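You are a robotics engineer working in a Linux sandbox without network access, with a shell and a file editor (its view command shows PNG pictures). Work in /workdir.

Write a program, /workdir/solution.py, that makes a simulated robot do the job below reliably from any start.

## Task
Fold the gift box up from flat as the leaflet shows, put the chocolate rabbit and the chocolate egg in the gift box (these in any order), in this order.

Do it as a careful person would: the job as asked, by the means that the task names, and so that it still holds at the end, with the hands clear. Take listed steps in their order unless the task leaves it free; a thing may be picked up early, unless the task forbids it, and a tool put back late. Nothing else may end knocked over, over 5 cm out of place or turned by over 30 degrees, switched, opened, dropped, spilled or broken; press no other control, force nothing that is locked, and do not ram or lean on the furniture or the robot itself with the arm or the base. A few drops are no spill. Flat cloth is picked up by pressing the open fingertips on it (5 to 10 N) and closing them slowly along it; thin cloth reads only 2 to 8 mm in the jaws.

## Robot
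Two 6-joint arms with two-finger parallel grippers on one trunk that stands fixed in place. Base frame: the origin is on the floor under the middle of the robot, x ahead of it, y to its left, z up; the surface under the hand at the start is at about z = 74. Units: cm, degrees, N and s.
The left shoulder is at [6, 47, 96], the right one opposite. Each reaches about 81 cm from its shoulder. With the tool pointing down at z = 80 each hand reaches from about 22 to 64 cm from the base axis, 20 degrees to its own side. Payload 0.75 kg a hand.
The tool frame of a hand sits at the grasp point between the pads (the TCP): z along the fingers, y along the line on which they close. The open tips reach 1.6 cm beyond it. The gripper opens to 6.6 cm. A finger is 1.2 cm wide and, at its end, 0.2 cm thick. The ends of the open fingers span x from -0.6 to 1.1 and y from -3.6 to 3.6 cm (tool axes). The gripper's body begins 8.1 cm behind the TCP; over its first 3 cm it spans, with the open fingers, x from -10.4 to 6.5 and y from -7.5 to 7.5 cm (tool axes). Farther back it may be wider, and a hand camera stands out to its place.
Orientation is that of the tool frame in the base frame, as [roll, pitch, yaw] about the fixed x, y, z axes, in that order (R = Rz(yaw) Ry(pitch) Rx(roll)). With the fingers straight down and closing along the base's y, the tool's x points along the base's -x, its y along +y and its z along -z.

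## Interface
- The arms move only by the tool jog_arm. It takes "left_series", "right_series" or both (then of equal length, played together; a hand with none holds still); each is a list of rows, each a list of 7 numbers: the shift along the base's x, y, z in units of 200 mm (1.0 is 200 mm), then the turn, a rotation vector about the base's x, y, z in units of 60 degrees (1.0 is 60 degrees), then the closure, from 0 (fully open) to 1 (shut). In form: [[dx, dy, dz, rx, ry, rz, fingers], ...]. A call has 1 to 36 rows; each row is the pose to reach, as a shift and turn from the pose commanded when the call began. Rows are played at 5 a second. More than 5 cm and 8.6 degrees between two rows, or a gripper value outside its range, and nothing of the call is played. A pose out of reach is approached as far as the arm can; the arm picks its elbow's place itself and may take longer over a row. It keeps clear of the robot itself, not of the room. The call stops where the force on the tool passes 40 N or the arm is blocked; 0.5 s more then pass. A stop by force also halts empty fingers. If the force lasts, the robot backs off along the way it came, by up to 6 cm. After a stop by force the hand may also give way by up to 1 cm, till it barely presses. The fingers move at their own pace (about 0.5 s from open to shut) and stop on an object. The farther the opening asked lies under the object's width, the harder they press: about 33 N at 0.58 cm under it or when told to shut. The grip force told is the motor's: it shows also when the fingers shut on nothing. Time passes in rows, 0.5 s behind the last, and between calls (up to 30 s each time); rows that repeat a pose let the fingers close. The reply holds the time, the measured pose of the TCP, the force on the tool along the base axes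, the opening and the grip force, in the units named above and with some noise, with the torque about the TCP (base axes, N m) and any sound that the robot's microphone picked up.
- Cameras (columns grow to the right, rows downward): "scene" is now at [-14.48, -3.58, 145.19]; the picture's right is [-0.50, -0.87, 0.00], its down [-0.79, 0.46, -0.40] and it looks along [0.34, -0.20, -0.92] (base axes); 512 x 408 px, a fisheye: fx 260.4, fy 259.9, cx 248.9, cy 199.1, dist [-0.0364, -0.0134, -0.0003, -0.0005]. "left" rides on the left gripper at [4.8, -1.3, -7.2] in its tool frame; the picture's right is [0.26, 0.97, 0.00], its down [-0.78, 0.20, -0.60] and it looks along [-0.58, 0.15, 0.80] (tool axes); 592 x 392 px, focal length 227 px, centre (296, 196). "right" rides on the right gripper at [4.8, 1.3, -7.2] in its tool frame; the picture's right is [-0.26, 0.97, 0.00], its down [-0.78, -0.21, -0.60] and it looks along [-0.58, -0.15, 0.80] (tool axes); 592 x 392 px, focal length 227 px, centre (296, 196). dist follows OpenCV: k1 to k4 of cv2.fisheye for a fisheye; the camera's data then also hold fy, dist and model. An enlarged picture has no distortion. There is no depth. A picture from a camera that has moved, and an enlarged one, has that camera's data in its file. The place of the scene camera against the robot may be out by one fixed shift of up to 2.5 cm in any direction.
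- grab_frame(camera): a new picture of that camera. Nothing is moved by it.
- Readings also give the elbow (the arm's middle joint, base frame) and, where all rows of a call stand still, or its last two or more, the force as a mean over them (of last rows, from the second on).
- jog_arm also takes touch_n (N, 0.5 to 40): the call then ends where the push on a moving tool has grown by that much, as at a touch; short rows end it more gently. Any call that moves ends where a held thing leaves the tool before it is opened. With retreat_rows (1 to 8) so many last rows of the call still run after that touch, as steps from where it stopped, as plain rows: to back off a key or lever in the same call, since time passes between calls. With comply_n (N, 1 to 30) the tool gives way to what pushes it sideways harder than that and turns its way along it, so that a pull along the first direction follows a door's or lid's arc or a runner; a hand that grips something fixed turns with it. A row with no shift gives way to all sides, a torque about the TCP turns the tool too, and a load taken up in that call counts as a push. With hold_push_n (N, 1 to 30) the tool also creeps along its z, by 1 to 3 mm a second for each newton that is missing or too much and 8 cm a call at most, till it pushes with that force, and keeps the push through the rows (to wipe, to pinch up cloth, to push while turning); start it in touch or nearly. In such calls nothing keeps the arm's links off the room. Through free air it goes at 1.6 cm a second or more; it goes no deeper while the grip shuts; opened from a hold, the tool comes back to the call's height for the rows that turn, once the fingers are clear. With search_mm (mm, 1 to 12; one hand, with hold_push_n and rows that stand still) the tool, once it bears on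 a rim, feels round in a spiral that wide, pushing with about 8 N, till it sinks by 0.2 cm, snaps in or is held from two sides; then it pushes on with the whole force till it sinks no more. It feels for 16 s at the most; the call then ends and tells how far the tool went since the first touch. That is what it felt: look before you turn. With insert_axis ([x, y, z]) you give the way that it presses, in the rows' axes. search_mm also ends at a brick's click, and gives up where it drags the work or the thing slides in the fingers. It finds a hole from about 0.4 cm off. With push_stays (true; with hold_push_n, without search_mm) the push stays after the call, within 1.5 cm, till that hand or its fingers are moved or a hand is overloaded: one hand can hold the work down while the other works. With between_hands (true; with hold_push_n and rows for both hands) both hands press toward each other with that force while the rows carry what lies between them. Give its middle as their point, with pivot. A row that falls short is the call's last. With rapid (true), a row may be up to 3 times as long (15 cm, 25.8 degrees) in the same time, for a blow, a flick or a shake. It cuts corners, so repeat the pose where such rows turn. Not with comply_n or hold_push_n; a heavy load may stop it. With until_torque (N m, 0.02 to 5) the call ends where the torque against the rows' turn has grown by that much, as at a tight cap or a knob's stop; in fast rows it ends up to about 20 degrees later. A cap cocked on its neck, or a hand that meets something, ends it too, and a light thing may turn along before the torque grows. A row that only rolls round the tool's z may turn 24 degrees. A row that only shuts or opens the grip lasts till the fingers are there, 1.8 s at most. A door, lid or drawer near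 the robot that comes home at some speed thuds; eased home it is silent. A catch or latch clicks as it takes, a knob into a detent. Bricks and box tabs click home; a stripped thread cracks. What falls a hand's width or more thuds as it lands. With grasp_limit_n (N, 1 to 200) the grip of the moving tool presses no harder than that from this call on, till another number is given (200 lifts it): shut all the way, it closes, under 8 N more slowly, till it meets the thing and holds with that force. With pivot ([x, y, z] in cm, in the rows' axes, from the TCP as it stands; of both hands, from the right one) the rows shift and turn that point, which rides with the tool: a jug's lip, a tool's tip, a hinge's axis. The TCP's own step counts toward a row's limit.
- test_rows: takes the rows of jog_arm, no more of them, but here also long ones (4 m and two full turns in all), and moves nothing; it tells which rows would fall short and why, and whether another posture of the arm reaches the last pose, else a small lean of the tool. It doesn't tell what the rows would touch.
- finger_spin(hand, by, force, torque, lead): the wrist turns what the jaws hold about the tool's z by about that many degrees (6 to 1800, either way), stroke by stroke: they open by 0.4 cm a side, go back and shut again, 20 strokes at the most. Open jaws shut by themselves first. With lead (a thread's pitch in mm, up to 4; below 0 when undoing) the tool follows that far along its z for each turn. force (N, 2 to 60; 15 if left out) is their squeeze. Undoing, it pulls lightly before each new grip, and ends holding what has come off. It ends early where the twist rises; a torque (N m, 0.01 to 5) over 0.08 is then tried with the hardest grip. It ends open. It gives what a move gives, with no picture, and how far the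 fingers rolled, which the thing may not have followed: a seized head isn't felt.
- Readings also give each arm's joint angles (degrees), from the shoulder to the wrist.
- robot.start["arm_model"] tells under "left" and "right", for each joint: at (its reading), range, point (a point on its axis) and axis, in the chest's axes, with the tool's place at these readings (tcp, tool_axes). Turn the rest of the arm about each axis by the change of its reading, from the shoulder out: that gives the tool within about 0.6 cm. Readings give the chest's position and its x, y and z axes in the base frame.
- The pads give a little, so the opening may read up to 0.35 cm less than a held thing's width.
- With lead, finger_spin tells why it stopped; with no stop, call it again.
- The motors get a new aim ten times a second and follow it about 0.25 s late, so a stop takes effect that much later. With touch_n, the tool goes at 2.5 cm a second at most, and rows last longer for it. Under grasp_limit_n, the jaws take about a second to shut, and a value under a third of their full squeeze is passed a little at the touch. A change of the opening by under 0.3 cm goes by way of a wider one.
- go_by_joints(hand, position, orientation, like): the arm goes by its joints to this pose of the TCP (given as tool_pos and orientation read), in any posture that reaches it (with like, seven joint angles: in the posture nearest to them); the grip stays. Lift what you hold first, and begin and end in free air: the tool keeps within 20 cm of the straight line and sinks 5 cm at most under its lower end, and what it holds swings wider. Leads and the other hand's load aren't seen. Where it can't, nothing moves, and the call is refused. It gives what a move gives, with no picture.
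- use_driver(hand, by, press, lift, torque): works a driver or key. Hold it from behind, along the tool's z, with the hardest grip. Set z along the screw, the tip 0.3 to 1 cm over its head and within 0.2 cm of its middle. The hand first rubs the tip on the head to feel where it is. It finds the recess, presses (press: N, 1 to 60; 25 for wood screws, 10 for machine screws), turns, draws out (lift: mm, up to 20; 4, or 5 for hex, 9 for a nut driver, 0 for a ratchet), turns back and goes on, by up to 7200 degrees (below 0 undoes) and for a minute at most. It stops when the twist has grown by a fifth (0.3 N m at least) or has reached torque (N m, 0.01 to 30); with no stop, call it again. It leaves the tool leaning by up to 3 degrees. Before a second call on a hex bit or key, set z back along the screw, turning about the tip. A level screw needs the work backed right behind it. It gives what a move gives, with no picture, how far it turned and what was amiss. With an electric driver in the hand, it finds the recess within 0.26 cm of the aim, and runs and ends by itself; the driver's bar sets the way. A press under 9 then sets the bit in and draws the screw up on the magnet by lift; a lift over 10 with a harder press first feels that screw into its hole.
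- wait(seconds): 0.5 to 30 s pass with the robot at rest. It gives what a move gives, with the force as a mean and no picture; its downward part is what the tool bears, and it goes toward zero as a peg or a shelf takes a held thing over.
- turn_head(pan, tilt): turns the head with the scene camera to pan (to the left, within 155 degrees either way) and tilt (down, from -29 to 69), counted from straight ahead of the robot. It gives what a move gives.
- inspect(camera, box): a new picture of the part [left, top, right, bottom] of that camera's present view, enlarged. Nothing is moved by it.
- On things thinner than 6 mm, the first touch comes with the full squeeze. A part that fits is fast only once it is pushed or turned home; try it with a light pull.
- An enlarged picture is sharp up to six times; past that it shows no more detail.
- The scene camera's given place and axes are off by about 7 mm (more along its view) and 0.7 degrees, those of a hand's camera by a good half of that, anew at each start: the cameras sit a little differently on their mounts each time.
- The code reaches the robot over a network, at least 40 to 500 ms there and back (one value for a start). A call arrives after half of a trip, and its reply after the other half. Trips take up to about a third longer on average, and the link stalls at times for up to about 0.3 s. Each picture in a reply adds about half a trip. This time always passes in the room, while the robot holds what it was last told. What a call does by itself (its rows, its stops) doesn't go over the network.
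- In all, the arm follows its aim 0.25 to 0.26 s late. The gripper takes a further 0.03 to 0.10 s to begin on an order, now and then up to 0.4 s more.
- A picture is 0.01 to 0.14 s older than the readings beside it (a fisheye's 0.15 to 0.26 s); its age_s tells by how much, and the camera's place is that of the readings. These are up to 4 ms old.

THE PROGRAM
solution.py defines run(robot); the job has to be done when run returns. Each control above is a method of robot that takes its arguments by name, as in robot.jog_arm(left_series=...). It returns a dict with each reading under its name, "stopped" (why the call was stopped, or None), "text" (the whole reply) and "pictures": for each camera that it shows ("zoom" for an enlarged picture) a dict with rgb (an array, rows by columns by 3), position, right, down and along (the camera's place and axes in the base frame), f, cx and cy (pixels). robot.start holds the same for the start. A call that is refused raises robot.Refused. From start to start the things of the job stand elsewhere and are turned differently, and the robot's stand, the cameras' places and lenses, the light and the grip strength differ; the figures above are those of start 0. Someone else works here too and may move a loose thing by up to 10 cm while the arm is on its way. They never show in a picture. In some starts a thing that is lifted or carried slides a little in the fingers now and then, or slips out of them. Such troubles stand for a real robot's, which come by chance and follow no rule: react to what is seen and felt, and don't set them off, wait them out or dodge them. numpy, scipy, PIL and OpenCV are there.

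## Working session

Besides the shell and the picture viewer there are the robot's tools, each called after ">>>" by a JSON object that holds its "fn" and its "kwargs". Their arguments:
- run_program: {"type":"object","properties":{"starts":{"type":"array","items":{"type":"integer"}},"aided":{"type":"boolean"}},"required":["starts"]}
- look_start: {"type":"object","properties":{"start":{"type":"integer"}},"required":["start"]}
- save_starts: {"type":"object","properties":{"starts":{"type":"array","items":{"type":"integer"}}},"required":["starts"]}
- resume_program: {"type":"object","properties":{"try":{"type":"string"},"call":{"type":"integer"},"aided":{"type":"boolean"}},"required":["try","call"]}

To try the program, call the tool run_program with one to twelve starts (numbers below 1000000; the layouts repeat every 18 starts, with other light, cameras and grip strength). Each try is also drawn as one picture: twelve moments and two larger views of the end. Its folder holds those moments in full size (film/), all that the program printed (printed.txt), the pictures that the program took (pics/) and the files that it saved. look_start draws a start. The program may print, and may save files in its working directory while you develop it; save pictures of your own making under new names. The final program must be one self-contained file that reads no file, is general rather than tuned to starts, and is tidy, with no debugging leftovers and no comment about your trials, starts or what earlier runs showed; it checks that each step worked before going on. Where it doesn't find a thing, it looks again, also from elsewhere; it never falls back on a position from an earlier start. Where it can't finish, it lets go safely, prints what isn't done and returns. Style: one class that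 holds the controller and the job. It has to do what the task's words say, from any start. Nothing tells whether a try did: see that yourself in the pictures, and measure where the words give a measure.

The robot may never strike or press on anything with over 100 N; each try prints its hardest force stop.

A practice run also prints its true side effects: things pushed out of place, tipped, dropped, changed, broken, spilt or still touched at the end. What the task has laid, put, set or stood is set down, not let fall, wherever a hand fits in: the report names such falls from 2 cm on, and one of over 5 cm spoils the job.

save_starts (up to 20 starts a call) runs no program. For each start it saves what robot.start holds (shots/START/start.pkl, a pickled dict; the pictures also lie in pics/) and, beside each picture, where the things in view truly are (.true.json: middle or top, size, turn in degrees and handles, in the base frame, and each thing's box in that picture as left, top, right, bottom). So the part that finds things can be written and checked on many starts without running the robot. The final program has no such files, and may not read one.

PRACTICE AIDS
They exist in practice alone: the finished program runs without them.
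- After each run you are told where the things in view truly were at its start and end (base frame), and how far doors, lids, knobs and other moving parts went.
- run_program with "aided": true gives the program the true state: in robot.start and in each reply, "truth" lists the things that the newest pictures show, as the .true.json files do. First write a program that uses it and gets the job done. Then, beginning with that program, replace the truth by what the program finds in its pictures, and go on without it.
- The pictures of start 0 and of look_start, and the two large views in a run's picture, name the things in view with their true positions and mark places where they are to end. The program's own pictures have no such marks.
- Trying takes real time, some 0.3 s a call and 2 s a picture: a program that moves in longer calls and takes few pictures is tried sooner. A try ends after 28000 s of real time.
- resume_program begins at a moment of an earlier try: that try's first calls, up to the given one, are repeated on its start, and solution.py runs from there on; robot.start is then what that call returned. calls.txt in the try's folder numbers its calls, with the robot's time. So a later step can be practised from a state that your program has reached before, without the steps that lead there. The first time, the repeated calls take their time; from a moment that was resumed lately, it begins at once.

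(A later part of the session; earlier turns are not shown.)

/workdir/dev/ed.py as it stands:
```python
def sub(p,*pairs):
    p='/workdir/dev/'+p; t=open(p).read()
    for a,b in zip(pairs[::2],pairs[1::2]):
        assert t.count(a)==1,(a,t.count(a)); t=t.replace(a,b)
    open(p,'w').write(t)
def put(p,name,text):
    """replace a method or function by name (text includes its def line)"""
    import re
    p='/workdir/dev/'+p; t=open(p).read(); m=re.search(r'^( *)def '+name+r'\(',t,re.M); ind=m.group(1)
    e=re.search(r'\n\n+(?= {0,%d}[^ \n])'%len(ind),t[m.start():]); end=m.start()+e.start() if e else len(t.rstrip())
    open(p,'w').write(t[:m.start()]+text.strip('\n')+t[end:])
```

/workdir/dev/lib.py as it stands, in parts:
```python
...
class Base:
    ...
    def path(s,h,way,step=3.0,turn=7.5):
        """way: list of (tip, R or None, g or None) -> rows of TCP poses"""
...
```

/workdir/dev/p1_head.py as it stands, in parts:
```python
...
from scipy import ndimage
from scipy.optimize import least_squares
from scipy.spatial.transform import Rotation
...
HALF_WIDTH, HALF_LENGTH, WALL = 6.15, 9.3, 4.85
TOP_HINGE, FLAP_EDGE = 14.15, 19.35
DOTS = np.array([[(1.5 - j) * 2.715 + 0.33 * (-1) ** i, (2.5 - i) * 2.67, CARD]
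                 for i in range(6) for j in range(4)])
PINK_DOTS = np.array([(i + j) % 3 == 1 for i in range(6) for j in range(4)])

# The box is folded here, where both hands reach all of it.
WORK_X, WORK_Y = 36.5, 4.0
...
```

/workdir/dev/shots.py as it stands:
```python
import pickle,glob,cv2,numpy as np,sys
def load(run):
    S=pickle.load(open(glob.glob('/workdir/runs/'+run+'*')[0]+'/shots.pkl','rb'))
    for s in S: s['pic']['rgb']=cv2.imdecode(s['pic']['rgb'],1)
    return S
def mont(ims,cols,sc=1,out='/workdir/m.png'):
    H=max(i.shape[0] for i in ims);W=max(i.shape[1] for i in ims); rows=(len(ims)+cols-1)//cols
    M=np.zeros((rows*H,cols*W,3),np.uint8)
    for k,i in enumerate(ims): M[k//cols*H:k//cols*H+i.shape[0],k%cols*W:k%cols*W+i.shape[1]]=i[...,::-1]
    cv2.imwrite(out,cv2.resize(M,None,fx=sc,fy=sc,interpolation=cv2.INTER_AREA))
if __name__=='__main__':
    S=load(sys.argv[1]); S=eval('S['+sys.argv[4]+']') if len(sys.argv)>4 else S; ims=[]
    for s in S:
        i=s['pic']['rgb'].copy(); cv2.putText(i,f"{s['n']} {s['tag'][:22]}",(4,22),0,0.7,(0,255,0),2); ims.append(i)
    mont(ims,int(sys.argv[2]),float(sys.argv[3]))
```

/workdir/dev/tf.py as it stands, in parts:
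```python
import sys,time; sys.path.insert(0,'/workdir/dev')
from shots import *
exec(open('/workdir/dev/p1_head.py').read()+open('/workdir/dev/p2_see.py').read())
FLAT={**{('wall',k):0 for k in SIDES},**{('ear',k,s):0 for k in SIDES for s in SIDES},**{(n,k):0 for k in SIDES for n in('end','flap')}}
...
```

```bash
cd /workdir; cat dev/p3_motion.py
```

```text
class GiftBoxRobot:
    """The controller of the two arms and the job."""

    def __init__(self, robot):
        self.robot = robot
        self.reading = robot.start
        self.hands = {k: self.new_hand(NAMES[k]) for k in SIDES}
        self.scene = None  # the scene camera's data with the head turned to the work
        self.scene_shift = np.zeros(3)
        self.picture = None  # the newest close picture of the box
        self.middle, self.yaw = np.array([WORK_X, 0.0, TABLE]), 0.0
        self.leaflet = None
        self.clicks = 0
        self.done = []
        self.resync()

    # ------------------------------------------------------------ moving the arms

    def new_hand(self, name):
        model, chest = self.reading["arm_model"][name], np.array(self.reading["chest position"])
        axis = np.array(model["axis"])[JOINTS]
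        u, _, v = np.linalg.svd(np.array(model["tool_axes"]).T)
        arm = SimpleNamespace(at=np.array(model["at"])[JOINTS], range=np.array(model["range"])[JOINTS],
                              point=np.array(model["point"])[JOINTS] + chest, tcp=model["tcp"] + chest,
                              axis=axis / np.linalg.norm(axis, axis=1, keepdims=True), axes=u @ v)
        return SimpleNamespace(name=name, arm=arm, point=TIP, opening=OPEN,
                               error=np.zeros(3), twist=np.eye(3), mount=np.zeros(3), mount_turn=np.zeros(3))

    def call(self, control, **arguments):
        reply = getattr(self.robot, control)(**arguments)
        self.reading = {**self.reading, **reply}
        self.clicks += sum(line.count("click") for line in reply["text"].splitlines() if line.startswith("heard"))
        return reply

    def read_pose(self, k):
        name = NAMES[k]
        axes = Rotation.from_euler("xyz", self.reading[name + "_orientation"], degrees=True).as_matrix()
        return np.array(self.reading[name + "_tool_pos"]), axes

    def read_joints(self, k):
        guess = np.array(self.reading[NAMES[k] + "_joint angles"])[JOINTS]
        return inverse(self.hands[k].arm, *self.read_pose(k), guess)[0]

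    def width(self, k):
        return self.reading[NAMES[k] + "_grip_width"]

    def tip(self, k):
        """Where the hand's working point has got to."""
        hand, (tcp, axes) = self.hands[k], self.read_pose(k)
        return tcp + hand.error + axes @ hand.twist @ hand.point

    def aim(self, k):
        """Where the hand's working point is meant to be."""
        hand = self.hands[k]
        return hand.tcp + hand.axes @ hand.point

    def rest_command(self, k):
        """The command that the robot holds after it has stopped a call."""
        arm, q = self.hands[k].arm, self.read_joints(k)
        return forward(arm, q + sag(arm, q) + BAND * AT_REST)[:2]

    def resync(self):
        """Go on from where the hands are."""
        for k, hand in self.hands.items():
            tcp, axes = self.read_pose(k)
            hand.tcp, hand.axes, hand.q = tcp + hand.error, axes @ hand.twist, self.read_joints(k)
            hand.sent, hand.trim, hand.gain = self.rest_command(k), np.zeros(3), 1
            hand.drag, hand.push = AT_REST.copy(), np.zeros(3)

    def joints_for(self, k, tcp, axes):
        hand = self.hands[k]
        return inverse(hand.arm, tcp - hand.error, axes @ hand.twist.T, hand.q)

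    def plan(self, k, way, step, degrees):
        """Fine steps (TCP, axes, opening) through waypoints (point, axes, opening); None keeps a value."""
        hand = self.hands[k]
        point, (tilt, spin), opening = self.aim(k), tilt_and_spin(hand.axes), hand.opening
        steps = []
        for waypoint in way:
            target, axes, width = (*waypoint, None, None)[:3]
            target = point if target is None else np.asarray(target, float)
            new_tilt, new_spin = (tilt, spin) if axes is None else tilt_and_spin(axes)
            opening = opening if width is None else width
            angle = np.hypot(np.linalg.norm(new_tilt - tilt), new_spin - spin)
            count = max(1, int(np.ceil(max(np.linalg.norm(target - point) / step, angle / degrees) - 1e-6)))
            for part in np.arange(1, count + 1) / count:
                axes = oriented(tilt + (new_tilt - tilt) * part, spin + (new_spin - spin) * part)
                steps.append((point + (target - point) * part - axes @ hand.point, axes, opening))
            point, tilt, spin = target, new_tilt, new_spin
        return steps

    def commands(self, k, steps, pushes, loading):
        """What to ask of the soft joints so that the hand follows the steps and exerts the pushes.

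        Each joint is led by its sag, by its friction band in the way it moves (or, when loading,
        in the way it pushes) and by the torque that the push needs.
        """
        hand, rows = self.hands[k], []
        for (tcp, axes, opening), push in zip(steps, pushes):
            q, reached = self.joints_for(k, tcp, axes)
            if not reached:
                self.resync()
                raise RuntimeError(f"the {hand.name} hand does not reach that far")
            jacobian = forward(hand.arm, q)[2]
            lever = 0.573 * jacobian[:3] + np.cross(jacobian[3:].T, axes @ hand.point / 100).T
            strain = lever.T @ push / STIFFNESS
            hand.drag = np.clip(strain / 0.2 if loading else hand.drag + (q - hand.q) / 0.08, -1, 1)
            hand.q, hand.tcp, hand.axes, hand.push = q, tcp, axes, push
            tcp, axes, _ = forward(hand.arm, q + sag(hand.arm, q) + BAND * hand.drag + strain)
            rows.append((tcp + hand.trim, axes, opening))
        return rows

    def within_limits(self, series):
        """The same series with rows put in wherever a step is longer than the robot takes."""
        last = {k: self.hands[k].sent for k in series}
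        result = {k: [] for k in series}
        for rows in zip(*series.values()):
            moves = {k: (row[0] - last[k][0], turn_of(row[1] @ last[k][1].T)) for k, row in zip(series, rows)}
            count = max(int(max(np.linalg.norm(shift) / 4.8, np.linalg.norm(angle) / 8.3)) + 1
                        for shift, angle in moves.values())
            for (k, (shift, angle)), row in zip(moves.items(), rows):
                result[k] += [(last[k][0] + shift * part, turn(angle * part) @ last[k][1], row[2])
                              for part in np.arange(1, count + 1) / count]
                last[k] = row
        return result

    def play(self, series, **options):
        """Send series of commands to the robot; raises RuntimeError if it stops short of their end."""
        slips = 0
        while any(series.values()):
            series = self.within_limits(series)
            rows = {NAMES[k] + "_series": [
                [*map(float, (tcp - self.hands[k].sent[0]) / 20),
                 *map(float, turn_of(axes @ self.hands[k].sent[1].T) / 60), float(1 - opening / OPEN)]
                for tcp, axes, opening in series[k][:36]] for k in series}
            reply = self.call("jog_arm", **rows, **options)
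            stop, played = reply["stopped"], 36
            if stop and "held thing" in stop and slips < 4:
                # Card that shifts in the jaws ends the call like this: take the rows up again.
                slips, row = slips + 1, re.search(r"row (\d+)", stop)
                played, count = max(0, int(row.group(1)) - 2) if row else 0, len(next(iter(series.values())))
                for k, hand in self.hands.items():
                    series.setdefault(k, [(*hand.sent, hand.opening)] * count)
                    hand.sent, hand.gain = (self.rest_command(k)[0] + hand.trim, self.rest_command(k)[1]), 1
            else:
                for k in series:
                    *self.hands[k].sent, self.hands[k].opening = series[k][:played][-1]
                if stop or "short" in reply["text"]:
                    self.resync()
                    raise RuntimeError(stop or "a hand fell short of its pose")
            series = {k: commands[played:] for k, commands in series.items()}

    def drive(self, ways, pushes=None, step=2.5, degrees=5.5, dwell=0, loading=False, free=False, **options):
        """Move hands along ways in the base frame while their pushes change to the given ones.

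        A push is one force, reached at the end, or a force for each step.
        A move through free air also trims away what the hand still misses by.
        """
        series = {}
        for k, way in ways.items():
            steps = self.plan(k, way, step, degrees)
            steps += steps[-1:] * (2 if free else dwell)
            old = self.hands[k].push
            new = np.asarray((pushes or {}).get(k, old), float)
            if new.ndim == 1:
                new = np.linspace(old, new, len(steps) + 1)[1:]
            series[k] = self.commands(k, steps, [*new, *[new[-1]] * len(steps)], loading)
        count = max(map(len, series.values()))
        self.play({k: rows + rows[-1:] * (count - len(rows)) for k, rows in series.items()}, **options)
        for k in ways if free else ():
            hand = self.hands[k]
            hand.trim = hand.trim + hand.gain * np.clip(self.aim(k) - self.tip(k), -1.2, 1.2)
            hand.gain = 0.5

    def touch(self, sides, surface=None):
        """Let the fingertips bear lightly on what is under them; a known surface corrects the hands' heights."""
        self.drive({k: [(None,)] * 3 for k in sides}, {k: -5 * Z for k in sides}, loading=True)
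        for k in sides:
            hand, (tcp, axes) = self.hands[k], self.read_pose(k)
            if surface is not None:
                ends = [[TIP[0] + x, y * (hand.opening / 2 + 0.2), TIP[2]] for x in (-0.6, 0.6) for y in (-1, 1)]
                lowest = (tcp + hand.error + ends @ (axes @ hand.twist).T)[:, 2].min()
                hand.error = hand.error + Z * np.clip(TABLE + surface - lowest, -0.6, 0.6)
            hand.tcp = np.r_[hand.tcp[:2], tcp[2] + hand.error[2]]
            hand.q = self.joints_for(k, hand.tcp, hand.axes)[0]

    def bear_down(self, k, force):
        """Press with a force, and leave the joints in the middle of their friction so that they keep it."""
        self.drive({k: [(None,)] * 4}, {k: -force * Z}, loading=True)
        self.hands[k].drag = np.zeros(6)
        self.drive({k: [(None,)]})

    def set_jaws(self, k, opening, rows=3, **options):
        self.drive({k: [(None, None, opening)] * rows}, **options)

    # ------------------------------------------------------------ moving about the box

    def own_axes(self, k):
        return turn(Z * self.yaw) * [k, k, 1]

    def spot(self, k, *place):
        return self.middle + self.own_axes(k) @ place

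    def own(self, k, point):
        return (point - self.middle) @ self.own_axes(k)

    def facing(self, k, lean_x, lean_y, spin):
        return turn(Z * self.yaw) @ turn(Y * k * lean_x) @ turn(-X * k * lean_y) @ turn(Z * k * spin) @ DOWN

    def way(self, k, *points):
        """Waypoints from points (x, y, z[, attitude[, opening]]) in the hand's own coordinates."""
        points = [(*point, None, None) for point in points]
        return [(self.spot(k, *p[:3]), p[3] and self.facing(k, *p[3]), p[4]) for p in points]

    def work(self, k, *points, push=None, brace=None, **options):
        """Move one hand in its own coordinates; brace is a new push for the other hand, in that one's."""
        ways, pushes = {k: self.way(k, *points)}, {}
        if push is not None:
            pushes[k] = np.array(push) @ self.own_axes(k).T
        if brace is not None:
            ways[-k], pushes[-k] = [(None,)] * min(3, len(points)), self.own_axes(-k) @ brace
        self.drive(ways, pushes, **options)

    def line_up(self, k, attitude, opening=OPEN):
        """Turn the working hand to an attitude and the other one to hold the box, both well above it."""
        for hand in self.hands.values():
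            hand.point = TIP
        self.drive({k: self.way(k, (0, 15, 11, attitude, opening)), -k: self.way(-k, (0, 11, 11, HOLDING, 0))},
                   degrees=7)

    def hold(self, k, x, y, force=17, lean=0):
        """Pin the card to the table with the shut fingers."""
        self.work(k, (x, y, 8, (lean, *HOLDING[1:])), (x, y, 1.5), free=True)
        self.work(k, (x, y, CARD + 0.15), step=0.5)
        self.touch([k], CARD)
        self.bear_down(k, force)
        self.glance()

    def feel_table(self, k, x, y):
        """Set the working fingertip on the table; gives the height at which it just clears it."""
        self.work(k, (x, y, 0.05), step=0.5)
        self.touch([k], 0)
        return self.aim(k)[2] - TABLE + 0.05

    def rise(self, height):
        """Take the pushes off and lift the hands straight up."""
        ways = {k: [(None,)] * 2 for k in SIDES}
        if any(hand.push.any() for hand in self.hands.values()):
            self.drive(ways, {k: np.zeros(3) for k in SIDES})
        ways = {k: [(self.aim(k) + Z * (TABLE + height - self.aim(k)[2]),)] for k in SIDES
                if self.aim(k)[2] < TABLE + height - 0.5}
        if ways:
            self.drive(ways)

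    def stand_by(self):
        """Let go of the box and rest the hands beside it, where they hide nothing of it."""
        self.rise(9)
        ways = {}
        for k, hand in self.hands.items():
            hand.point = TIP
            x, y, z = self.own(k, self.aim(k))
            ways[k] = self.way(k, (x / 2, max(y, 13), max(z, 12))) + [
                (np.array([WORK_X, WORK_Y + 21 * k, TABLE + 14]), oriented(-X * k * RESTING[1], 0))]
        self.drive(ways, step=3.5, degrees=7)

    def stand_aside(self):
        """Hold the hands high and wide apart, so that the scene camera sees the whole mat."""
        for hand in self.hands.values():
            hand.point = TIP
        self.rise(14)
        self.drive({k: [(np.array([33, 39 * k, TABLE + 27]), DOWN)] for k in SIDES}, step=3.5, degrees=7)

    def leaflet_gap(self, points):
        """How far points stay from the leaflet: a board 42 cm wide that leans back from its foot."""
        if self.leaflet is None:
            return np.inf
        foot, yaw = self.leaflet
        x, y, z = ((np.asarray(points) - foot) @ turn(Z * yaw)).T
        return np.max([z * sin(19) - x * cos(19), np.abs(y) - 21.5, z - 27, x - 20], 0).min()

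    def clearance(self, k, point, axes, opening):
        """The room that a hand with its tips at a point has from deck and leaflet; -inf out of its reach."""
        hand, tcp = self.hands[k], point - axes @ TIP
        toward = tcp - hand.arm.point[0]
        heading = -k * np.degrees(np.arctan2(toward[1], toward[0]))
        q, reached = inverse(hand.arm, tcp, axes, [heading, 25, 70, 0, 70, heading + k * tilt_and_spin(axes)[1]])
        if not reached or q[2] < 22 or np.abs(q[3:]).max() > 165:
            return -np.inf
        points = tcp + hand_shape(opening) @ axes.T
        return min(points[:, 0].min() - DECK, self.leaflet_gap(points))

    # ------------------------------------------------------------ looking

    def zoom(self, middle, reach):
        """An enlarged scene picture of the table within a reach (along x, along y) of a point."""
        corners = [[middle[0] + a * reach[0], middle[1] + b * reach[1], TABLE + z]
                   for a in (-1, 0, 1) for b in (-1, 0, 1) for z in (0, 6)]
        pixels = project(moved_camera(self.scene, self.scene_shift), corners).clip(0, self.scene["rgb"].shape[1::-1])
        box = [int(value) for value in (*pixels.min(0), *pixels.max(0))]
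        return moved_camera(self.call("inspect", camera="scene", box=box)["pictures"]["zoom"], self.scene_shift)

    def hand_picture(self, k):
        """A picture of the hand's camera, with the camera's place set right."""
        hand = self.hands[k]
        picture = self.call("grab_frame", camera=hand.name)["pictures"][hand.name]
        tcp, axes = self.read_pose(k)
        rotation, tip = axes @ hand.mount_turn, tcp + axes @ TIP
        arm = picture["position"] - tip
        return moved_camera(picture, turn(rotation) @ arm - arm + axes @ hand.mount + hand.error, rotation)

    def spot_box(self, near):
        """Look for the box's floor near a place; gives the scale at which it shows, or None."""
        for _ in range(2):
            picture = self.zoom(near, (13, 22))
            dots = find_dots(picture)
            if dots is None:
                return None
            self.middle, self.yaw, scale = floor_pose(picture, *dots)
            self.picture = picture
            if np.linalg.norm(self.middle[:2] - near[:2]) < 3:
                break
            near = self.middle
        return scale

    def glance(self):
        """Follow the small shifts of the box between the hands, if enough of its floor shows."""
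        picture = self.zoom(self.middle, (9, 12))
        dots = find_dots(picture)
        if dots is not None:
            middle, yaw, _ = floor_pose(picture, *dots)
            if np.linalg.norm(middle - self.middle) < 1.5 and abs(yaw - self.yaw) < 8:
                self.middle, self.yaw = middle, yaw

    def locate_box(self):
        """Measure where the box lies; if it is not where it was, search the mat with the hands aside."""
        scale = self.spot_box(self.middle)
        if scale is None:
            self.stand_aside()
            for near in (self.middle, *[np.array([x, y]) for x in (34, 50) for y in (0, -22, 22)]):
                scale = scale or self.spot_box(near)
        if scale is None:
            raise RuntimeError("the box is nowhere to be seen")
        return scale

    def survey(self):
        """Find the box and the leaflet."""
        self.rise(29)
        self.stand_aside()
        self.call("turn_head", pan=0, tilt=55)
        self.scene = self.call("grab_frame", camera="scene")["pictures"]["scene"]
        self.scene_shift[2] = (self.scene["position"][2] - TABLE) * (1 / self.locate_box() - 1)
        self.locate_box()
        for reach in ((17, 40), (22, 48)):
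            self.leaflet = self.leaflet or find_leaflet(self.zoom((56, 0), reach))

    def view_errors(self, k):
        """Look at the dots at three spins; gives the camera's mount error and how the hand is shifted and turned."""
        pictures, poses, shifts, turns = [], [], [], []
        for spin in (90, 0, -90):
            views = [(self.middle + [x, k * y, 10], oriented(-X * k * lean, k * spin))
                     for y, lean in ((2, 22), (6, 22), (9, 30), (13, 32), (17, 32)) for x in (0, -3, 3, -7, 7)]
            view = next((view for view in views if self.clearance(k, *view, OPEN) > 1), None)
            if view is None:
                continue
            self.drive({k: [(view[0] + 3 * Z, view[1], OPEN), view]}, step=3.5, degrees=7, free=True)
            picture = self.hand_picture(k)
            found = find_dots(picture)
            if found is None:
                continue
            pixels, dots = found[0], self.middle + found[1] @ turn(Z * self.yaw).T
            fit = least_squares(lambda x: (project(moved_camera(picture, x[:3], x[3:]), dots) - pixels).ravel(),
                                np.zeros(6), loss="soft_l1", f_scale=0.5)
            arm = self.tip(k) - picture["position"]
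            shift = fit.x[:3] + turn(fit.x[3:]) @ arm - arm
            if np.std(fit.fun) < 1.5 and np.linalg.norm(shift) < 5:
                pictures.append(picture)
                poses.append(self.read_pose(k))
                shifts.append(shift)
                turns.append(fit.x[3:] @ poses[-1][1])
        mount = mount_error(pictures, *poses[0]) if len(pictures) >= 2 else None
        if mount is None:
            return None
        return mount, np.mean([shift - axes @ mount for shift, (_, axes) in zip(shifts, poses)], 0), np.mean(turns, 0)

    def calibrate(self):
        """Tie the hands and their cameras to the scene camera by the dots that all of them see."""
        found = {}
        for k in SIDES:
            for _ in range(3):
                found[k], seen = self.view_errors(k), self.middle
                self.stand_aside()
                self.locate_box()
                if found[k] is not None and np.linalg.norm(self.middle - seen) < 0.3:
                    break
            else:
                raise RuntimeError(f"the {NAMES[k]} hand's camera does not see the box")
        offset = (found[LEFT][1] + found[RIGHT][1]) * [0.5, 0.5, 0]
        for k, hand in self.hands.items():
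            hand.mount, hand.error, hand.mount_turn = found[k][0], found[k][1] - offset, found[k][2]
            hand.twist = turn(Z * hand.mount_turn[2])
            hand.tcp, hand.axes = hand.tcp + hand.error, hand.axes @ hand.twist
        self.scene_shift, self.middle = self.scene_shift - offset, self.middle - offset
        if self.leaflet:
            self.leaflet = self.leaflet[0] - offset, self.leaflet[1]
```

```bash
cd /workdir; cat dev/p4_fold.py; cat dev/e10.py dev/e12.py
```

```text
    # ------------------------------------------------------------ folding

    def drag(self, middle, yaw):
        """Slide the blank to a pose with a fingertip on each end flap."""
        poses = [(self.middle + (middle - self.middle) * part, self.yaw + (yaw - self.yaw) * part)
                 for part in np.linspace(0, 1, int(max(np.linalg.norm(middle - self.middle),
                                                       abs(yaw - self.yaw) / 5)) + 2)]
        tracks, axes = {}, {}
        for k, hand in self.hands.items():
            options = [([place + turn(Z * angle) @ [x, 11.7 * k, CARD] for place, angle in poses],
                        oriented(-X * k * 20, k * spin)) for spin in (0, 90) for x in (0, 2.5, -2.5, 4.5, -4.5)]
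            tracks[k], axes[k] = max(options, key=lambda option: min(
                1.5, *(self.clearance(k, option[0][end], option[1], 0) for end in (0, -1))))
            hand.point = TIP
        self.drive({k: [(tracks[k][0] + 12 * Z, axes[k], 0), (tracks[k][0] + 7 * Z,)] for k in SIDES}, degrees=7)
        self.drive({k: [(tracks[k][0] + 1.2 * Z,)] for k in SIDES}, free=True)
        self.drive({k: [(tracks[k][0],)] for k in SIDES}, step=0.5)
        self.touch(SIDES, CARD)
        self.drive({k: [(None,)] * 2 for k in SIDES}, {k: -11 * Z for k in SIDES}, loading=True)
        self.drive({k: [(np.r_[point[:2], self.aim(k)[2]],) for point in tracks[k][1:]] for k in SIDES}, dwell=2)
        self.middle, self.yaw = middle, yaw

    def crease(self, k):
        """Pin the other long wall and tip the blank up by the edge of this one, which loosens the crease there."""
        def arc(angle):
            return -HALF_WIDTH + 16.95 * cos(angle), 0.8, table + 16.95 * sin(angle)

        def along(angle):
            return -9 * cos(angle - 6), 0, -9 * sin(angle - 6)

        self.line_up(k, (10, 25, -90))
        self.hands[k].point = (0.6, OPEN / 2, 1.6)
        self.work(k, (12.1, 2.8, 8), (11.9, 0.8, 1.5), free=True)
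        lean = max(range(0, -13, -3), key=lambda lean: min(0.7, self.clearance(
            -k, self.spot(-k, 7.6, 0.8, CARD), self.facing(-k, lean, *HOLDING[1:]), 0)))
        self.hold(-k, 7.6, 0.8, lean=lean)
        table = self.feel_table(k, 11.8, 0.8)
        self.work(k, arc(0), push=[(-1, 0, 0), (-2, 0, 0), (-4, 0, -1)], step=0.35)
        self.work(k, *[arc(0)] * 4, push=(-9, 0, -1), brace=(-2.7, 0, -17))
        for angles in ((1, 2, 3.5, 5, 7, 9), (11, 13.5, 16, 18.5, 21), (24, 27, 30, 33, 36, 36)):
            self.work(k, *map(arc, angles), push=along(angles[-1]), step=1)
        self.work(k, *map(arc, (32, 28, 24, 20)), push=(-3, 0, 0), step=2)
        self.work(k, (12.1, 0.8, 4), push=(0, 0, 0), brace=(0, 0, -10), step=1)

    def raise_wall(self, k):
        """Get a fingertip under the loosened long wall and lay it far over, so that it stays upright."""
        def edge(angle, under):
            return 6 + WALL * cos(angle), 3, WALL * sin(angle) - under

        def face(angle, radius=4.0):
            return (HALF_WIDTH + radius * cos(angle) + 0.2 * sin(angle), 3,
                    0.15 + radius * sin(angle) - 0.2 * cos(angle))

        self.line_up(k, (11, 28, -90))
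        self.hands[k].point = (0.6, OPEN / 2, 1.6)
        self.work(k, (12, 5, 8), (12, 3, 1.5), free=True)
        self.hold(-k, 0.7, 1.5)
        table = self.feel_table(k, 12, 3)
        self.work(k, (11.8, 3, table + 0.05), (10.8, 3, table + 0.05), push=[(0, 0, 0)], step=0.6)
        self.work(k, edge(15, 0.85), edge(20, 0.9), push=(-6, 0, 1), brace=(-2, 0, -17), step=0.7)
        self.work(k, *map(edge, (30, 40, 50, 60, 70), (1.0, 1.1, 1.2, 1.4, 1.5)), push=(-4, 0, 0), step=0.7)
        self.work(k, *map(face, (90, 100, 110, 120, 130, 138), (3.2, 3.5, 3.8, 4, 4, 4)), push=(-3, 0, -3.5), step=0.7)
        self.work(k, face(150), push=(-4.5, 0, -7), step=0.2, dwell=2)
        self.call("wait", seconds=10)
        self.work(k, *map(face, range(130, 79, -10)), (9, 3, 3.5), push=(0, 0, 0), brace=(0, 0, -10), step=1)
        self.work(k, (9, 5, 8))

    def fold_ears(self, k, walls):
        """Take each named ear of this end between the jaws and sweep it far into the box."""
        def at(x, y, z, lean):
            return x * side, y, z, (lean * side, 15, 90)

        self.line_up(k, (0, 15, 90), 3.6)
        self.hold(-k, 0, 3)
        for side in walls:
            self.hands[k].point = (0, -1.8 * side, 1.6)
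            self.work(k, at(9.3, 12.8, 8, 0), at(9.3, 12.8, 1.4, 0), free=True)
            for places in ([(6.3, 12.9, 14)], [(4.2, 12.2, 14)], [(2.9, 10.3, 8)], [(2.9, 8, 0), (4, 6.3, -6)],
                           [(5.1, 5.8, -8)]):
                self.work(k, *(at(x, y, 1.4, lean) for x, y, lean in places), step=1, degrees=3, dwell=1)
            self.call("wait", seconds=1)
            self.work(k, at(4, 6.5, 1.5, -5), at(2.9, 8.5, 1.6, 0), at(2.9, 11.5, 2, 0), at(2.9, 12.5, 8, 0), step=1.5)

    def right_walls(self, k):
        """Push both long walls in, and then the ears of this end, until they stand straight."""
        self.line_up(k, (0, 15, 90), 4.5)
        self.hold(-k, 0, 3)
        for side in SIDES:
            self.hands[k].point = (0, -2.25 * side, 1.6)
            self.work(k, (9.8 * side, 4, 8), (9.8 * side, 4, 3.5))
            self.work(k, (6.4 * side, 4, 3.5), step=1, dwell=1)
            self.work(k, (8.5 * side, 4, 3.5), (8.5 * side, 4, 8))
        self.hands[k].point = TIP
        self.work(k, (0, 12.3, 7.5, (0, 10, 90), OPEN), (0, 12.3, 3), free=True)
        self.work(k, (0, 9.0, 3), step=0.7, dwell=1)
        self.work(k, (0, 11.5, 3), (0, 11.5, 8))

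    def curl_flap(self, k):
        """Lift the end flap's last panel by its edge and lay it over, so that it stays upright."""
        def at(lean, *places):
            return [(0, y, table + z, (0, lean, 0)) for y, z in places]

        def face(*angles):
            return [(TOP_HINGE + 3.3 * cos(a) + 0.15 * sin(a), 0.15 + 3.3 * sin(a) - 0.15 * cos(a)) for a in angles]

        self.line_up(k, (0, 10, 0))
        self.hands[k].point = (0.25, k * OPEN / 2, 1.6)
        self.work(k, (0, 20.3, 9), (0, 20.3, 1.5), free=True)
        self.hold(-k, 0, 3.3)
        table = self.feel_table(k, 0, 20.2)
        self.work(k, *at(10, (19.2, 0)), push=[(0, -1, 0), (0, -2, 0), (0, -4, -1)], step=0.35)
        self.work(k, *at(10, *[(19.2, 0)] * 4), push=(0, -7, -1))
        edge, angles = self.own(k, self.tip(k))[1], (2, 5, 9, 14, 20, 26, 32, 38)
        self.work(k, *at(10, *((edge - 5.2 + 5.2 * cos(a), 5.2 * sin(a)) for a in angles)),
                  push=[(0, -7 * cos(a - 14), -7 * sin(a - 14)) for a in angles], step=1, dwell=10)
        self.work(k, *at(10, (19.5, 3.2)), push=(0, 0, 0))
        self.work(k, *at(10, (20.6, 2.2), (20.3, 0.2)), step=1.5)
        self.work(k, *at(10, (19.05, 0.25), (18.5, 1.5)), push=(0, -1, 0), step=0.6)
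        self.work(k, *at(10, (17.7, 2.6), (16.6, 3.2)), push=(0, -2, 0), step=0.6)
        self.work(k, *at(10, (15.3, 3.4), (14.3, 3.3)), push=(0, -3, 0), step=0.6)
        self.work(k, *at(15, *face(105, 120)), push=(0, -2, -2), step=0.7, dwell=2)
        self.work(k, *at(22, *face(135)), push=(0, -2, -3), step=0.7, dwell=2)
        self.work(k, *at(22, *face(145, 155)), push=(0, -1.5, -4), step=0.7, dwell=2)
        self.call("wait", seconds=8)
        self.work(k, *at(22, *face(135, 120, 105, 90), (16, 3.5)), push=(0, 0, 0), step=1)

    def lift_end(self, k):
        """Grip the curled panel and lift the end wall by it, which loosens the wall's crease."""
        def at(angle):
            lean = -angle / 2
            return (0, HALF_LENGTH + WALL * cos(angle) + 2.05 * sin(lean),
                    0.15 + WALL * sin(angle) + 2.05 * cos(lean), (0, lean, 0))

        self.hands[k].point = TIP
        self.work(k, (0, TOP_HINGE, 5, (0, 10, 0), 4))
        self.work(k, (0, TOP_HINGE, 2.2, UPRIGHT), free=True)
        self.set_jaws(k, 0, rows=4, grasp_limit_n=200)
        self.work(k, *map(at, (8, 16, 24, 32, 40)), push=(0, -1, 3), step=1, dwell=10)
        self.work(k, at(32), at(24), push=(0, 0, 0), step=1)
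        self.set_jaws(k, 5.3)

    def roll_end(self, k):
        """Raise the end wall with the outer finger and hold it there, while the inner one rolls the flap in."""
        def outer(y, z, lean=38, opening=OPEN):
            return 0, y - opening / 2 * cos(lean), z + opening / 2 * sin(lean), (0, lean, 0), opening

        def face(angle, radius):
            return outer(HALF_LENGTH + radius * cos(angle) + 0.2 * sin(angle),
                         0.15 + radius * sin(angle) - 0.2 * cos(angle))

        self.work(k, outer(15.5, 4, 10), outer(15.8, 2))
        self.work(k, outer(15.5, 0.5), free=True)
        self.work(k, outer(13.2, 0.5), outer(12.4, 1.5), push=(0, -2, 1), step=0.7)
        self.work(k, *map(face, (40, 50, 60, 70, 78), (3.5, 3.6, 3.7, 3.8, 3.9)), push=(0, -3, 0), step=0.7, dwell=1)
        self.work(k, outer(9.35, 4.1), push=(0, -4, 0), step=0.3, dwell=3)
        self.work(k, *(outer(9.35, 4.1, 38 - 1.25 * i, OPEN - 0.41 * i) for i in range(1, 9)), step=0.15, dwell=1)
        opening = self.hands[k].opening
        self.work(k, *(outer(9.35, 4.2, lean, opening) for lean in (21, 14)), push=(0, -3.5, -1.5), degrees=2.5, dwell=1)
        self.work(k, *(outer(9.35, 4.1, lean, opening) for lean in (7, 0)), push=(0, -3, -3.5), degrees=2.5, dwell=1)
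        self.work(k, outer(9.35, 3, 0, opening), push=(0, -2, -4), step=0.25, dwell=1)
        self.work(k, outer(9.35, 2, 0, opening), push=(0, -1.5, -3.5), step=0.25, dwell=1)
        self.work(k, outer(9.35, 1.8, 0, 2.9), outer(9.35, 1.6, 0, 2.5), push=(0, -1, -2), step=0.12, dwell=1)
        self.work(k, outer(9.35, 1.5, 0, 2.1), outer(9.35, 1.5, 0, 1.7), push=(0, -1, -1), step=0.12, dwell=1)

    def latch(self, k):
        """Pinch the double wall at its foot and ease the pinch while drawing it down: its tabs click into the slots."""
        clicks = self.clicks
        for _ in range(3):
            self.work(k, (0, 8.95, 1.5, UPRIGHT, 0), push=(0, 0, 0), step=0.15, dwell=5, grasp_limit_n=200)
            for height, squeeze, press in ((1.1, 9, 9), (0.8, 5, 7), (0.6, 3, 4)):
                self.work(k, (0, 8.95, height), push=[(0, 0, -press)], step=0.08, dwell=3, grasp_limit_n=squeeze)
            self.set_jaws(k, 2.6, grasp_limit_n=200)
            if self.clicks > clicks:
                break
            self.work(k, (0, 8.5, 2.2), (0, 8.5, 1.5), push=[(0, 0, 0)], free=True)
        self.work(k, (0, 9, 8.5), push=[(0, 0, 0)])

    def bring_box(self, x, short, beyond):
        """Have the box lie square and x cm ahead, within these margins, where both hands reach all of it."""
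        near = self.leaflet_gap([[x + 17, WORK_Y + y, TABLE] for y in (-15, 0, 15)]) < 1
        middle, yaw = np.array([x, WORK_Y, TABLE]), np.clip(self.leaflet[1], -8, 8) if near else 0
        for _ in range(4):
            if -short < self.middle[0] - x < beyond and abs(self.middle[1] - WORK_Y) < 2.5 and abs(self.yaw - yaw) < 5:
                return
            self.drag(middle - 0.2 * X, yaw + 0.05 * (yaw - self.yaw))
            self.stand_by()
            self.locate_box()
        raise RuntimeError("the blank does not slide into place")

    def room_ahead(self, back):
        """The farthest place in easy reach at which the box's middle is so far from the leaflet."""
        places = np.arange(34.5, 30, -0.25)
        return next((x for x in places if self.leaflet_gap([[x + back, WORK_Y + y, TABLE] for y in (-3, 3, 9)]) > 0),
                    places[-1])
def run(robot):
    s=Dev(robot)
    def do(f,*a):
        f(*a); s.stand_by(); s.locate_box()
    try:
        s.survey(); s.say('leaflet',s.leaflet); s.calibrate(); s.locate_box()
        for k,h in s.hands.items(): s.say('cal',h.mount*10,h.error*10,h.mount_turn)
        A=s.room_ahead(16); s.say('A,C =',A)
        s.bring_box(A,1.5,0.8); do(s.crease,1)
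        s.bring_box(36.8,0.6,1.5); do(s.crease,-1); s.bring_box(36.8,0.8,1.8); do(s.raise_wall,-1)
        s.bring_box(A,1.5,0.8); do(s.raise_wall,1)
        s.bring_box(34.5,1.5,2)
        for k in SIDES: do(s.fold_ears,k,(k,-k))
        do(s.right_walls,-1)
        for k in SIDES:
            s.curl_flap(k); s.lift_end(k); s.brace_walls(-k,k<0); s.roll_end(k); do(s.latch,k)
    except RuntimeError as e: print('ERR',e)
    finally: s.save()
def run(robot):
    s=Dev(robot,('072_start3',227))
    def do(f,*a):
        f(*a); s.stand_by(); s.locate_box()
    try:
        for k in SIDES:
            s.curl_flap(k); s.lift_end(k); s.roll_end(k); do(s.latch,k)
    except RuntimeError as e: print('ERR',e)
    finally: s.save()
```

```bash
cd /workdir/dev; cat > /tmp/ed1.py <<'EOF'
import sys; sys.path.insert(0,'/workdir/dev')
from ed import *
sub('p1_head.py',
'from scipy.optimize import least_squares','from scipy.optimize import least_squares, minimize',
'TOP_HINGE, FLAP_EDGE = 14.15, 19.35\n','TOP_HINGE, FLAP_EDGE = 14.15, 19.35\nEAR = [(0.4, 0), (4.75, 0), (4.75, 3.3), (3.2, 5.3), (0.4, 5.3)]\n',
'# The box is folded here,','''# The chocolates, as balls (x, y, z, radius), and the ways they can rest (roll, point to grip them by).
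CHOCOLATES = {
    "egg": (np.array([[0, -1.9, 1.5, 1.5], [0, 1.9, 1.5, 1.5], [0.65, -1.3, 1.5, 1.5], [-0.65, -1.3, 1.5, 1.5],
                      [0.9, -0.3, 1.5, 1.5], [-0.9, -0.3, 1.5, 1.5], [0.6, 0.9, 1.5, 1.5], [-0.6, 0.9, 1.5, 1.5]]),
            [(0, (0, -0.2, 1.3))]),
    "rabbit": (np.array([[0, -0.6, 2.2, 2.1], [0.85, -0.4, 1.6, 1.65], [-0.85, -0.4, 1.6, 1.65], [0, 0.8, 3.3, 1.9],
                         [0, 0.6, 2.1, 1.5], [-0.1, 1.2, 6.4, 1.4], [-0.4, 2.2, 6.3, 0.8], [1, -0.2, 6.9, 0.8],
                         [0, -0.9, 6.6, 0.7], [1.6, -1.2, 6.6, 0.6], [0.1, -1.8, 6.5, 0.5], [0, -2.6, 1.2, 0.6],
                         [1.45, 1.5, 0.6, 0.65], [-1.45, 1.5, 0.6, 0.65]]),
               [(0, (0, -0.3, 1.8)), (93, (0, 0, 2.7)), (-102, (0, 0, 2.7))])}

# The box is folded here,''')
EOF
python3 /tmp/ed1.py; ls ../runs | tail -12; cd /workdir; time python3 dev/tf.py 071_start8 072_start3 073_start3 069_
```

```text
065_start54
068_start17
069_start17
069_start3
069_start8
070_start17
070_start3
070_start8
071_start3
071_start8
072_start3
073_start3
37 drag(ar w0/0 w4/0 e0/0 e15/0 e0/0 e0/0 e0/-0 f20/0 e0/-0 f0/1 1.4s
47 drag(ar w76/0 w4/0 e15/0 e15/0 e0/0 e0/0 e0/0 f20/0 e0/-0 f0/1 1.7s
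68 crease( w0/1 w14/9 e0/0 e15/0 e0/0 e0/0 e0/1 f20/0 e0/1 f0/1 1.9s
78 drag(ar w0/1 w14/9 e0/0 e15/0 e0/0 e0/0 e0/-0 f20/0 e0/-0 f0/1 1.8s
99 crease( w6/9 w18/13 e0/0 e0/0 e0/0 e0/0 e0/1 f20/0 e0/1 f0/1 1.6s
121 raise_w w6/9 w82/82 e0/0 e-15/-1 e-15/-1 e0/0 e0/0 f0/0 e0/0 f0/1 1.6s
131 drag(ar w6/9 w82/82 e0/0 e0/-1 e0/-1 e0/0 e0/0 f20/0 e0/-0 f0/1 1.2s
153 raise_w w82/80 w82/82 e0/-1 e0/-1 e0/-1 e0/-1 e0/0 f20/0 e0/0 f0/1 1.3s
180 fold_ea w76/73 w74/74 e75/71 e90/90 e0/-1 e0/-1 e0/0 f20/0 e0/0 f0/1 1.3s
207 fold_ea w76/74 w74/74 e75/71 e90/90 e90/88 e75/72 e0/0 f0/0 e0/0 f0/1 1.4s
227 right_w w80/79 w82/82 e75/71 e90/90 e90/88 e90/91 e0/0 f0/0 e0/0 f0/0 1.3s
310 latch(1 w82/80 w82/82 e120/88 e90/89 e90/88 e90/91 e40/46 f160/66 e0/1 f0/0 1.3s
389 latch(- w82/80 w82/82 e90/88 e60/89 e90/87 e90/90 e40/37 f60/73 e20/13 f80/86 1.2s
390 latch(- w82/80 w82/82 e90/88 e60/89 e90/87 e90/90 e40/37 f60/73 e20/13 f80/86 1.3s
121 raise_w w10/10 w86/87 e0/0 e-15/-13 e-15/-13 e0/0 e0/0 f20/1 e0/0 f0/0 1.5s
131 drag(ar w10/10 w86/87 e0/0 e-15/-13 e-15/-13 e0/0 e0/-0 f20/1 e0/-0 f0/0 1.4s
153 raise_w w90/88 w86/86 e-15/-15 e-15/-13 e-15/-13 e-15/-15 e0/0 f20/1 e0/0 f0/0 1.3s
180 fold_ea w0/77 w76/76 e105/72 e90/92 e-15/-13 e15/-15 e0/0 f20/0 e0/0 f0/0 1.4s
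207 fold_ea w72/71 w76/76 e75/72 e90/92 e90/88 e75/75 e0/0 f20/0 e0/0 f0/0 1.5s
227 right_w w86/84 w86/87 e75/72 e90/92 e90/88 e105/95 e0/0 f20/0 e0/0 f0/0 1.8s
293 latch(1 w82/81 w86/87 e90/90 e90/90 e90/88 e90/94 e60/50 f0/20 e0/0 f0/0 1.8s
294 latch(1 w82/81 w86/87 e90/90 e90/90 e90/88 e105/94 e60/50 f0/20 e0/0 f0/0 1.5s
352 latch(- w88/86 w86/86 e90/90 e90/89 e75/90 e90/90 e60/50 f0/20 e90/89 f160/179 1.5s
279 latch(1 w88/86 w86/87 e90/90 e105/90 e90/87 e105/94 e90/89 f120/179 e0/0 f0/0 1.5s
332 latch(- w88/87 w86/86 e90/90 e75/90 e75/90 e90/90 e90/89 f120/179 e90/89 f160/179 1.5s
36 drag(ar w78/0 w4/0 e15/0 e15/0 e0/0 e0/0 e0/-0 f20/0 e0/-0 f0/1 2.0s
45 drag(ar w78/0 w4/0 e15/0 e15/0 e0/0 e0/0 e0/-0 f20/0 e0/-0 f0/1 2.0s
54 drag(ar w78/0 w4/0 e15/0 e15/0 e0/0 e0/0 e0/-0 f20/0 e0/-0 f0/1 2.0s
73 crease( w0/1 w12/9 e0/0 e15/0 e15/0 e0/0 e0/1 f20/0 e0/1 f0/1 2.1s
74 crease( w0/1 w12/9 e0/0 e15/0 e15/0 e0/0 e0/1 f20/0 e0/1 f0/1 2.2s
93 crease( w6/10 w18/14 e0/0 e0/0 e0/0 e0/0 e0/1 f20/0 e0/1 f0/1 2.0s
94 crease( w6/10 w18/14 e0/0 e0/0 e0/0 e0/0 e0/1 f20/0 e0/1 f0/1 1.9s
103 drag(ar w6/10 w18/14 e0/0 e0/0 e0/0 e0/0 e0/-0 f20/0 e0/-0 f0/1 1.8s
123 raise_w w8/10 w82/83 e0/0 e0/-1 e0/-1 e0/0 e0/0 f20/0 e0/0 f0/1 1.5s
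124 raise_w w8/10 w82/83 e0/0 e0/-1 e0/-1 e0/0 e0/0 f20/0 e0/0 f0/1 1.6s
133 drag(ar w6/10 w82/83 e0/0 e0/-1 e0/-1 e0/0 e0/-0 f20/0 e0/-0 f0/1 1.7s
153 raise_w w84/81 w82/83 e0/-1 e0/-1 e0/-1 e0/-1 e0/0 f20/0 e0/0 f0/1 1.4s
154 raise_w w84/81 w82/83 e0/-1 e0/-1 e0/-1 e0/-1 e0/0 f20/0 e0/0 f0/1 1.5s
179 fold_ea w68/66 w74/74 e75/72 e90/91 e0/-1 e15/-1 e0/0 f20/0 e0/0 f0/1 1.9s
204 fold_ea w70/66 w74/74 e75/72 e90/91 e90/91 e75/72 e0/0 f20/0 e0/0 f0/1 2.0s
219 right_w w84/82 w84/83 e75/72 e90/91 e90/91 e75/72 e0/0 f20/0 e0/0 f0/1 2.1s
272 seat(1, w86/83 w84/84 e90/90 e105/90 e90/90 e75/72 e90/90 f140/178 e0/1 f0/1 1.9s
325 seat(-1 w92/90 w90/90 e105/90 e105/90 e105/90 e90/90 e90/90 f160/176 e90/90 f160/178 1.8s
real	1m17.437s
user	1m16.564s
sys	0m0.663s
```

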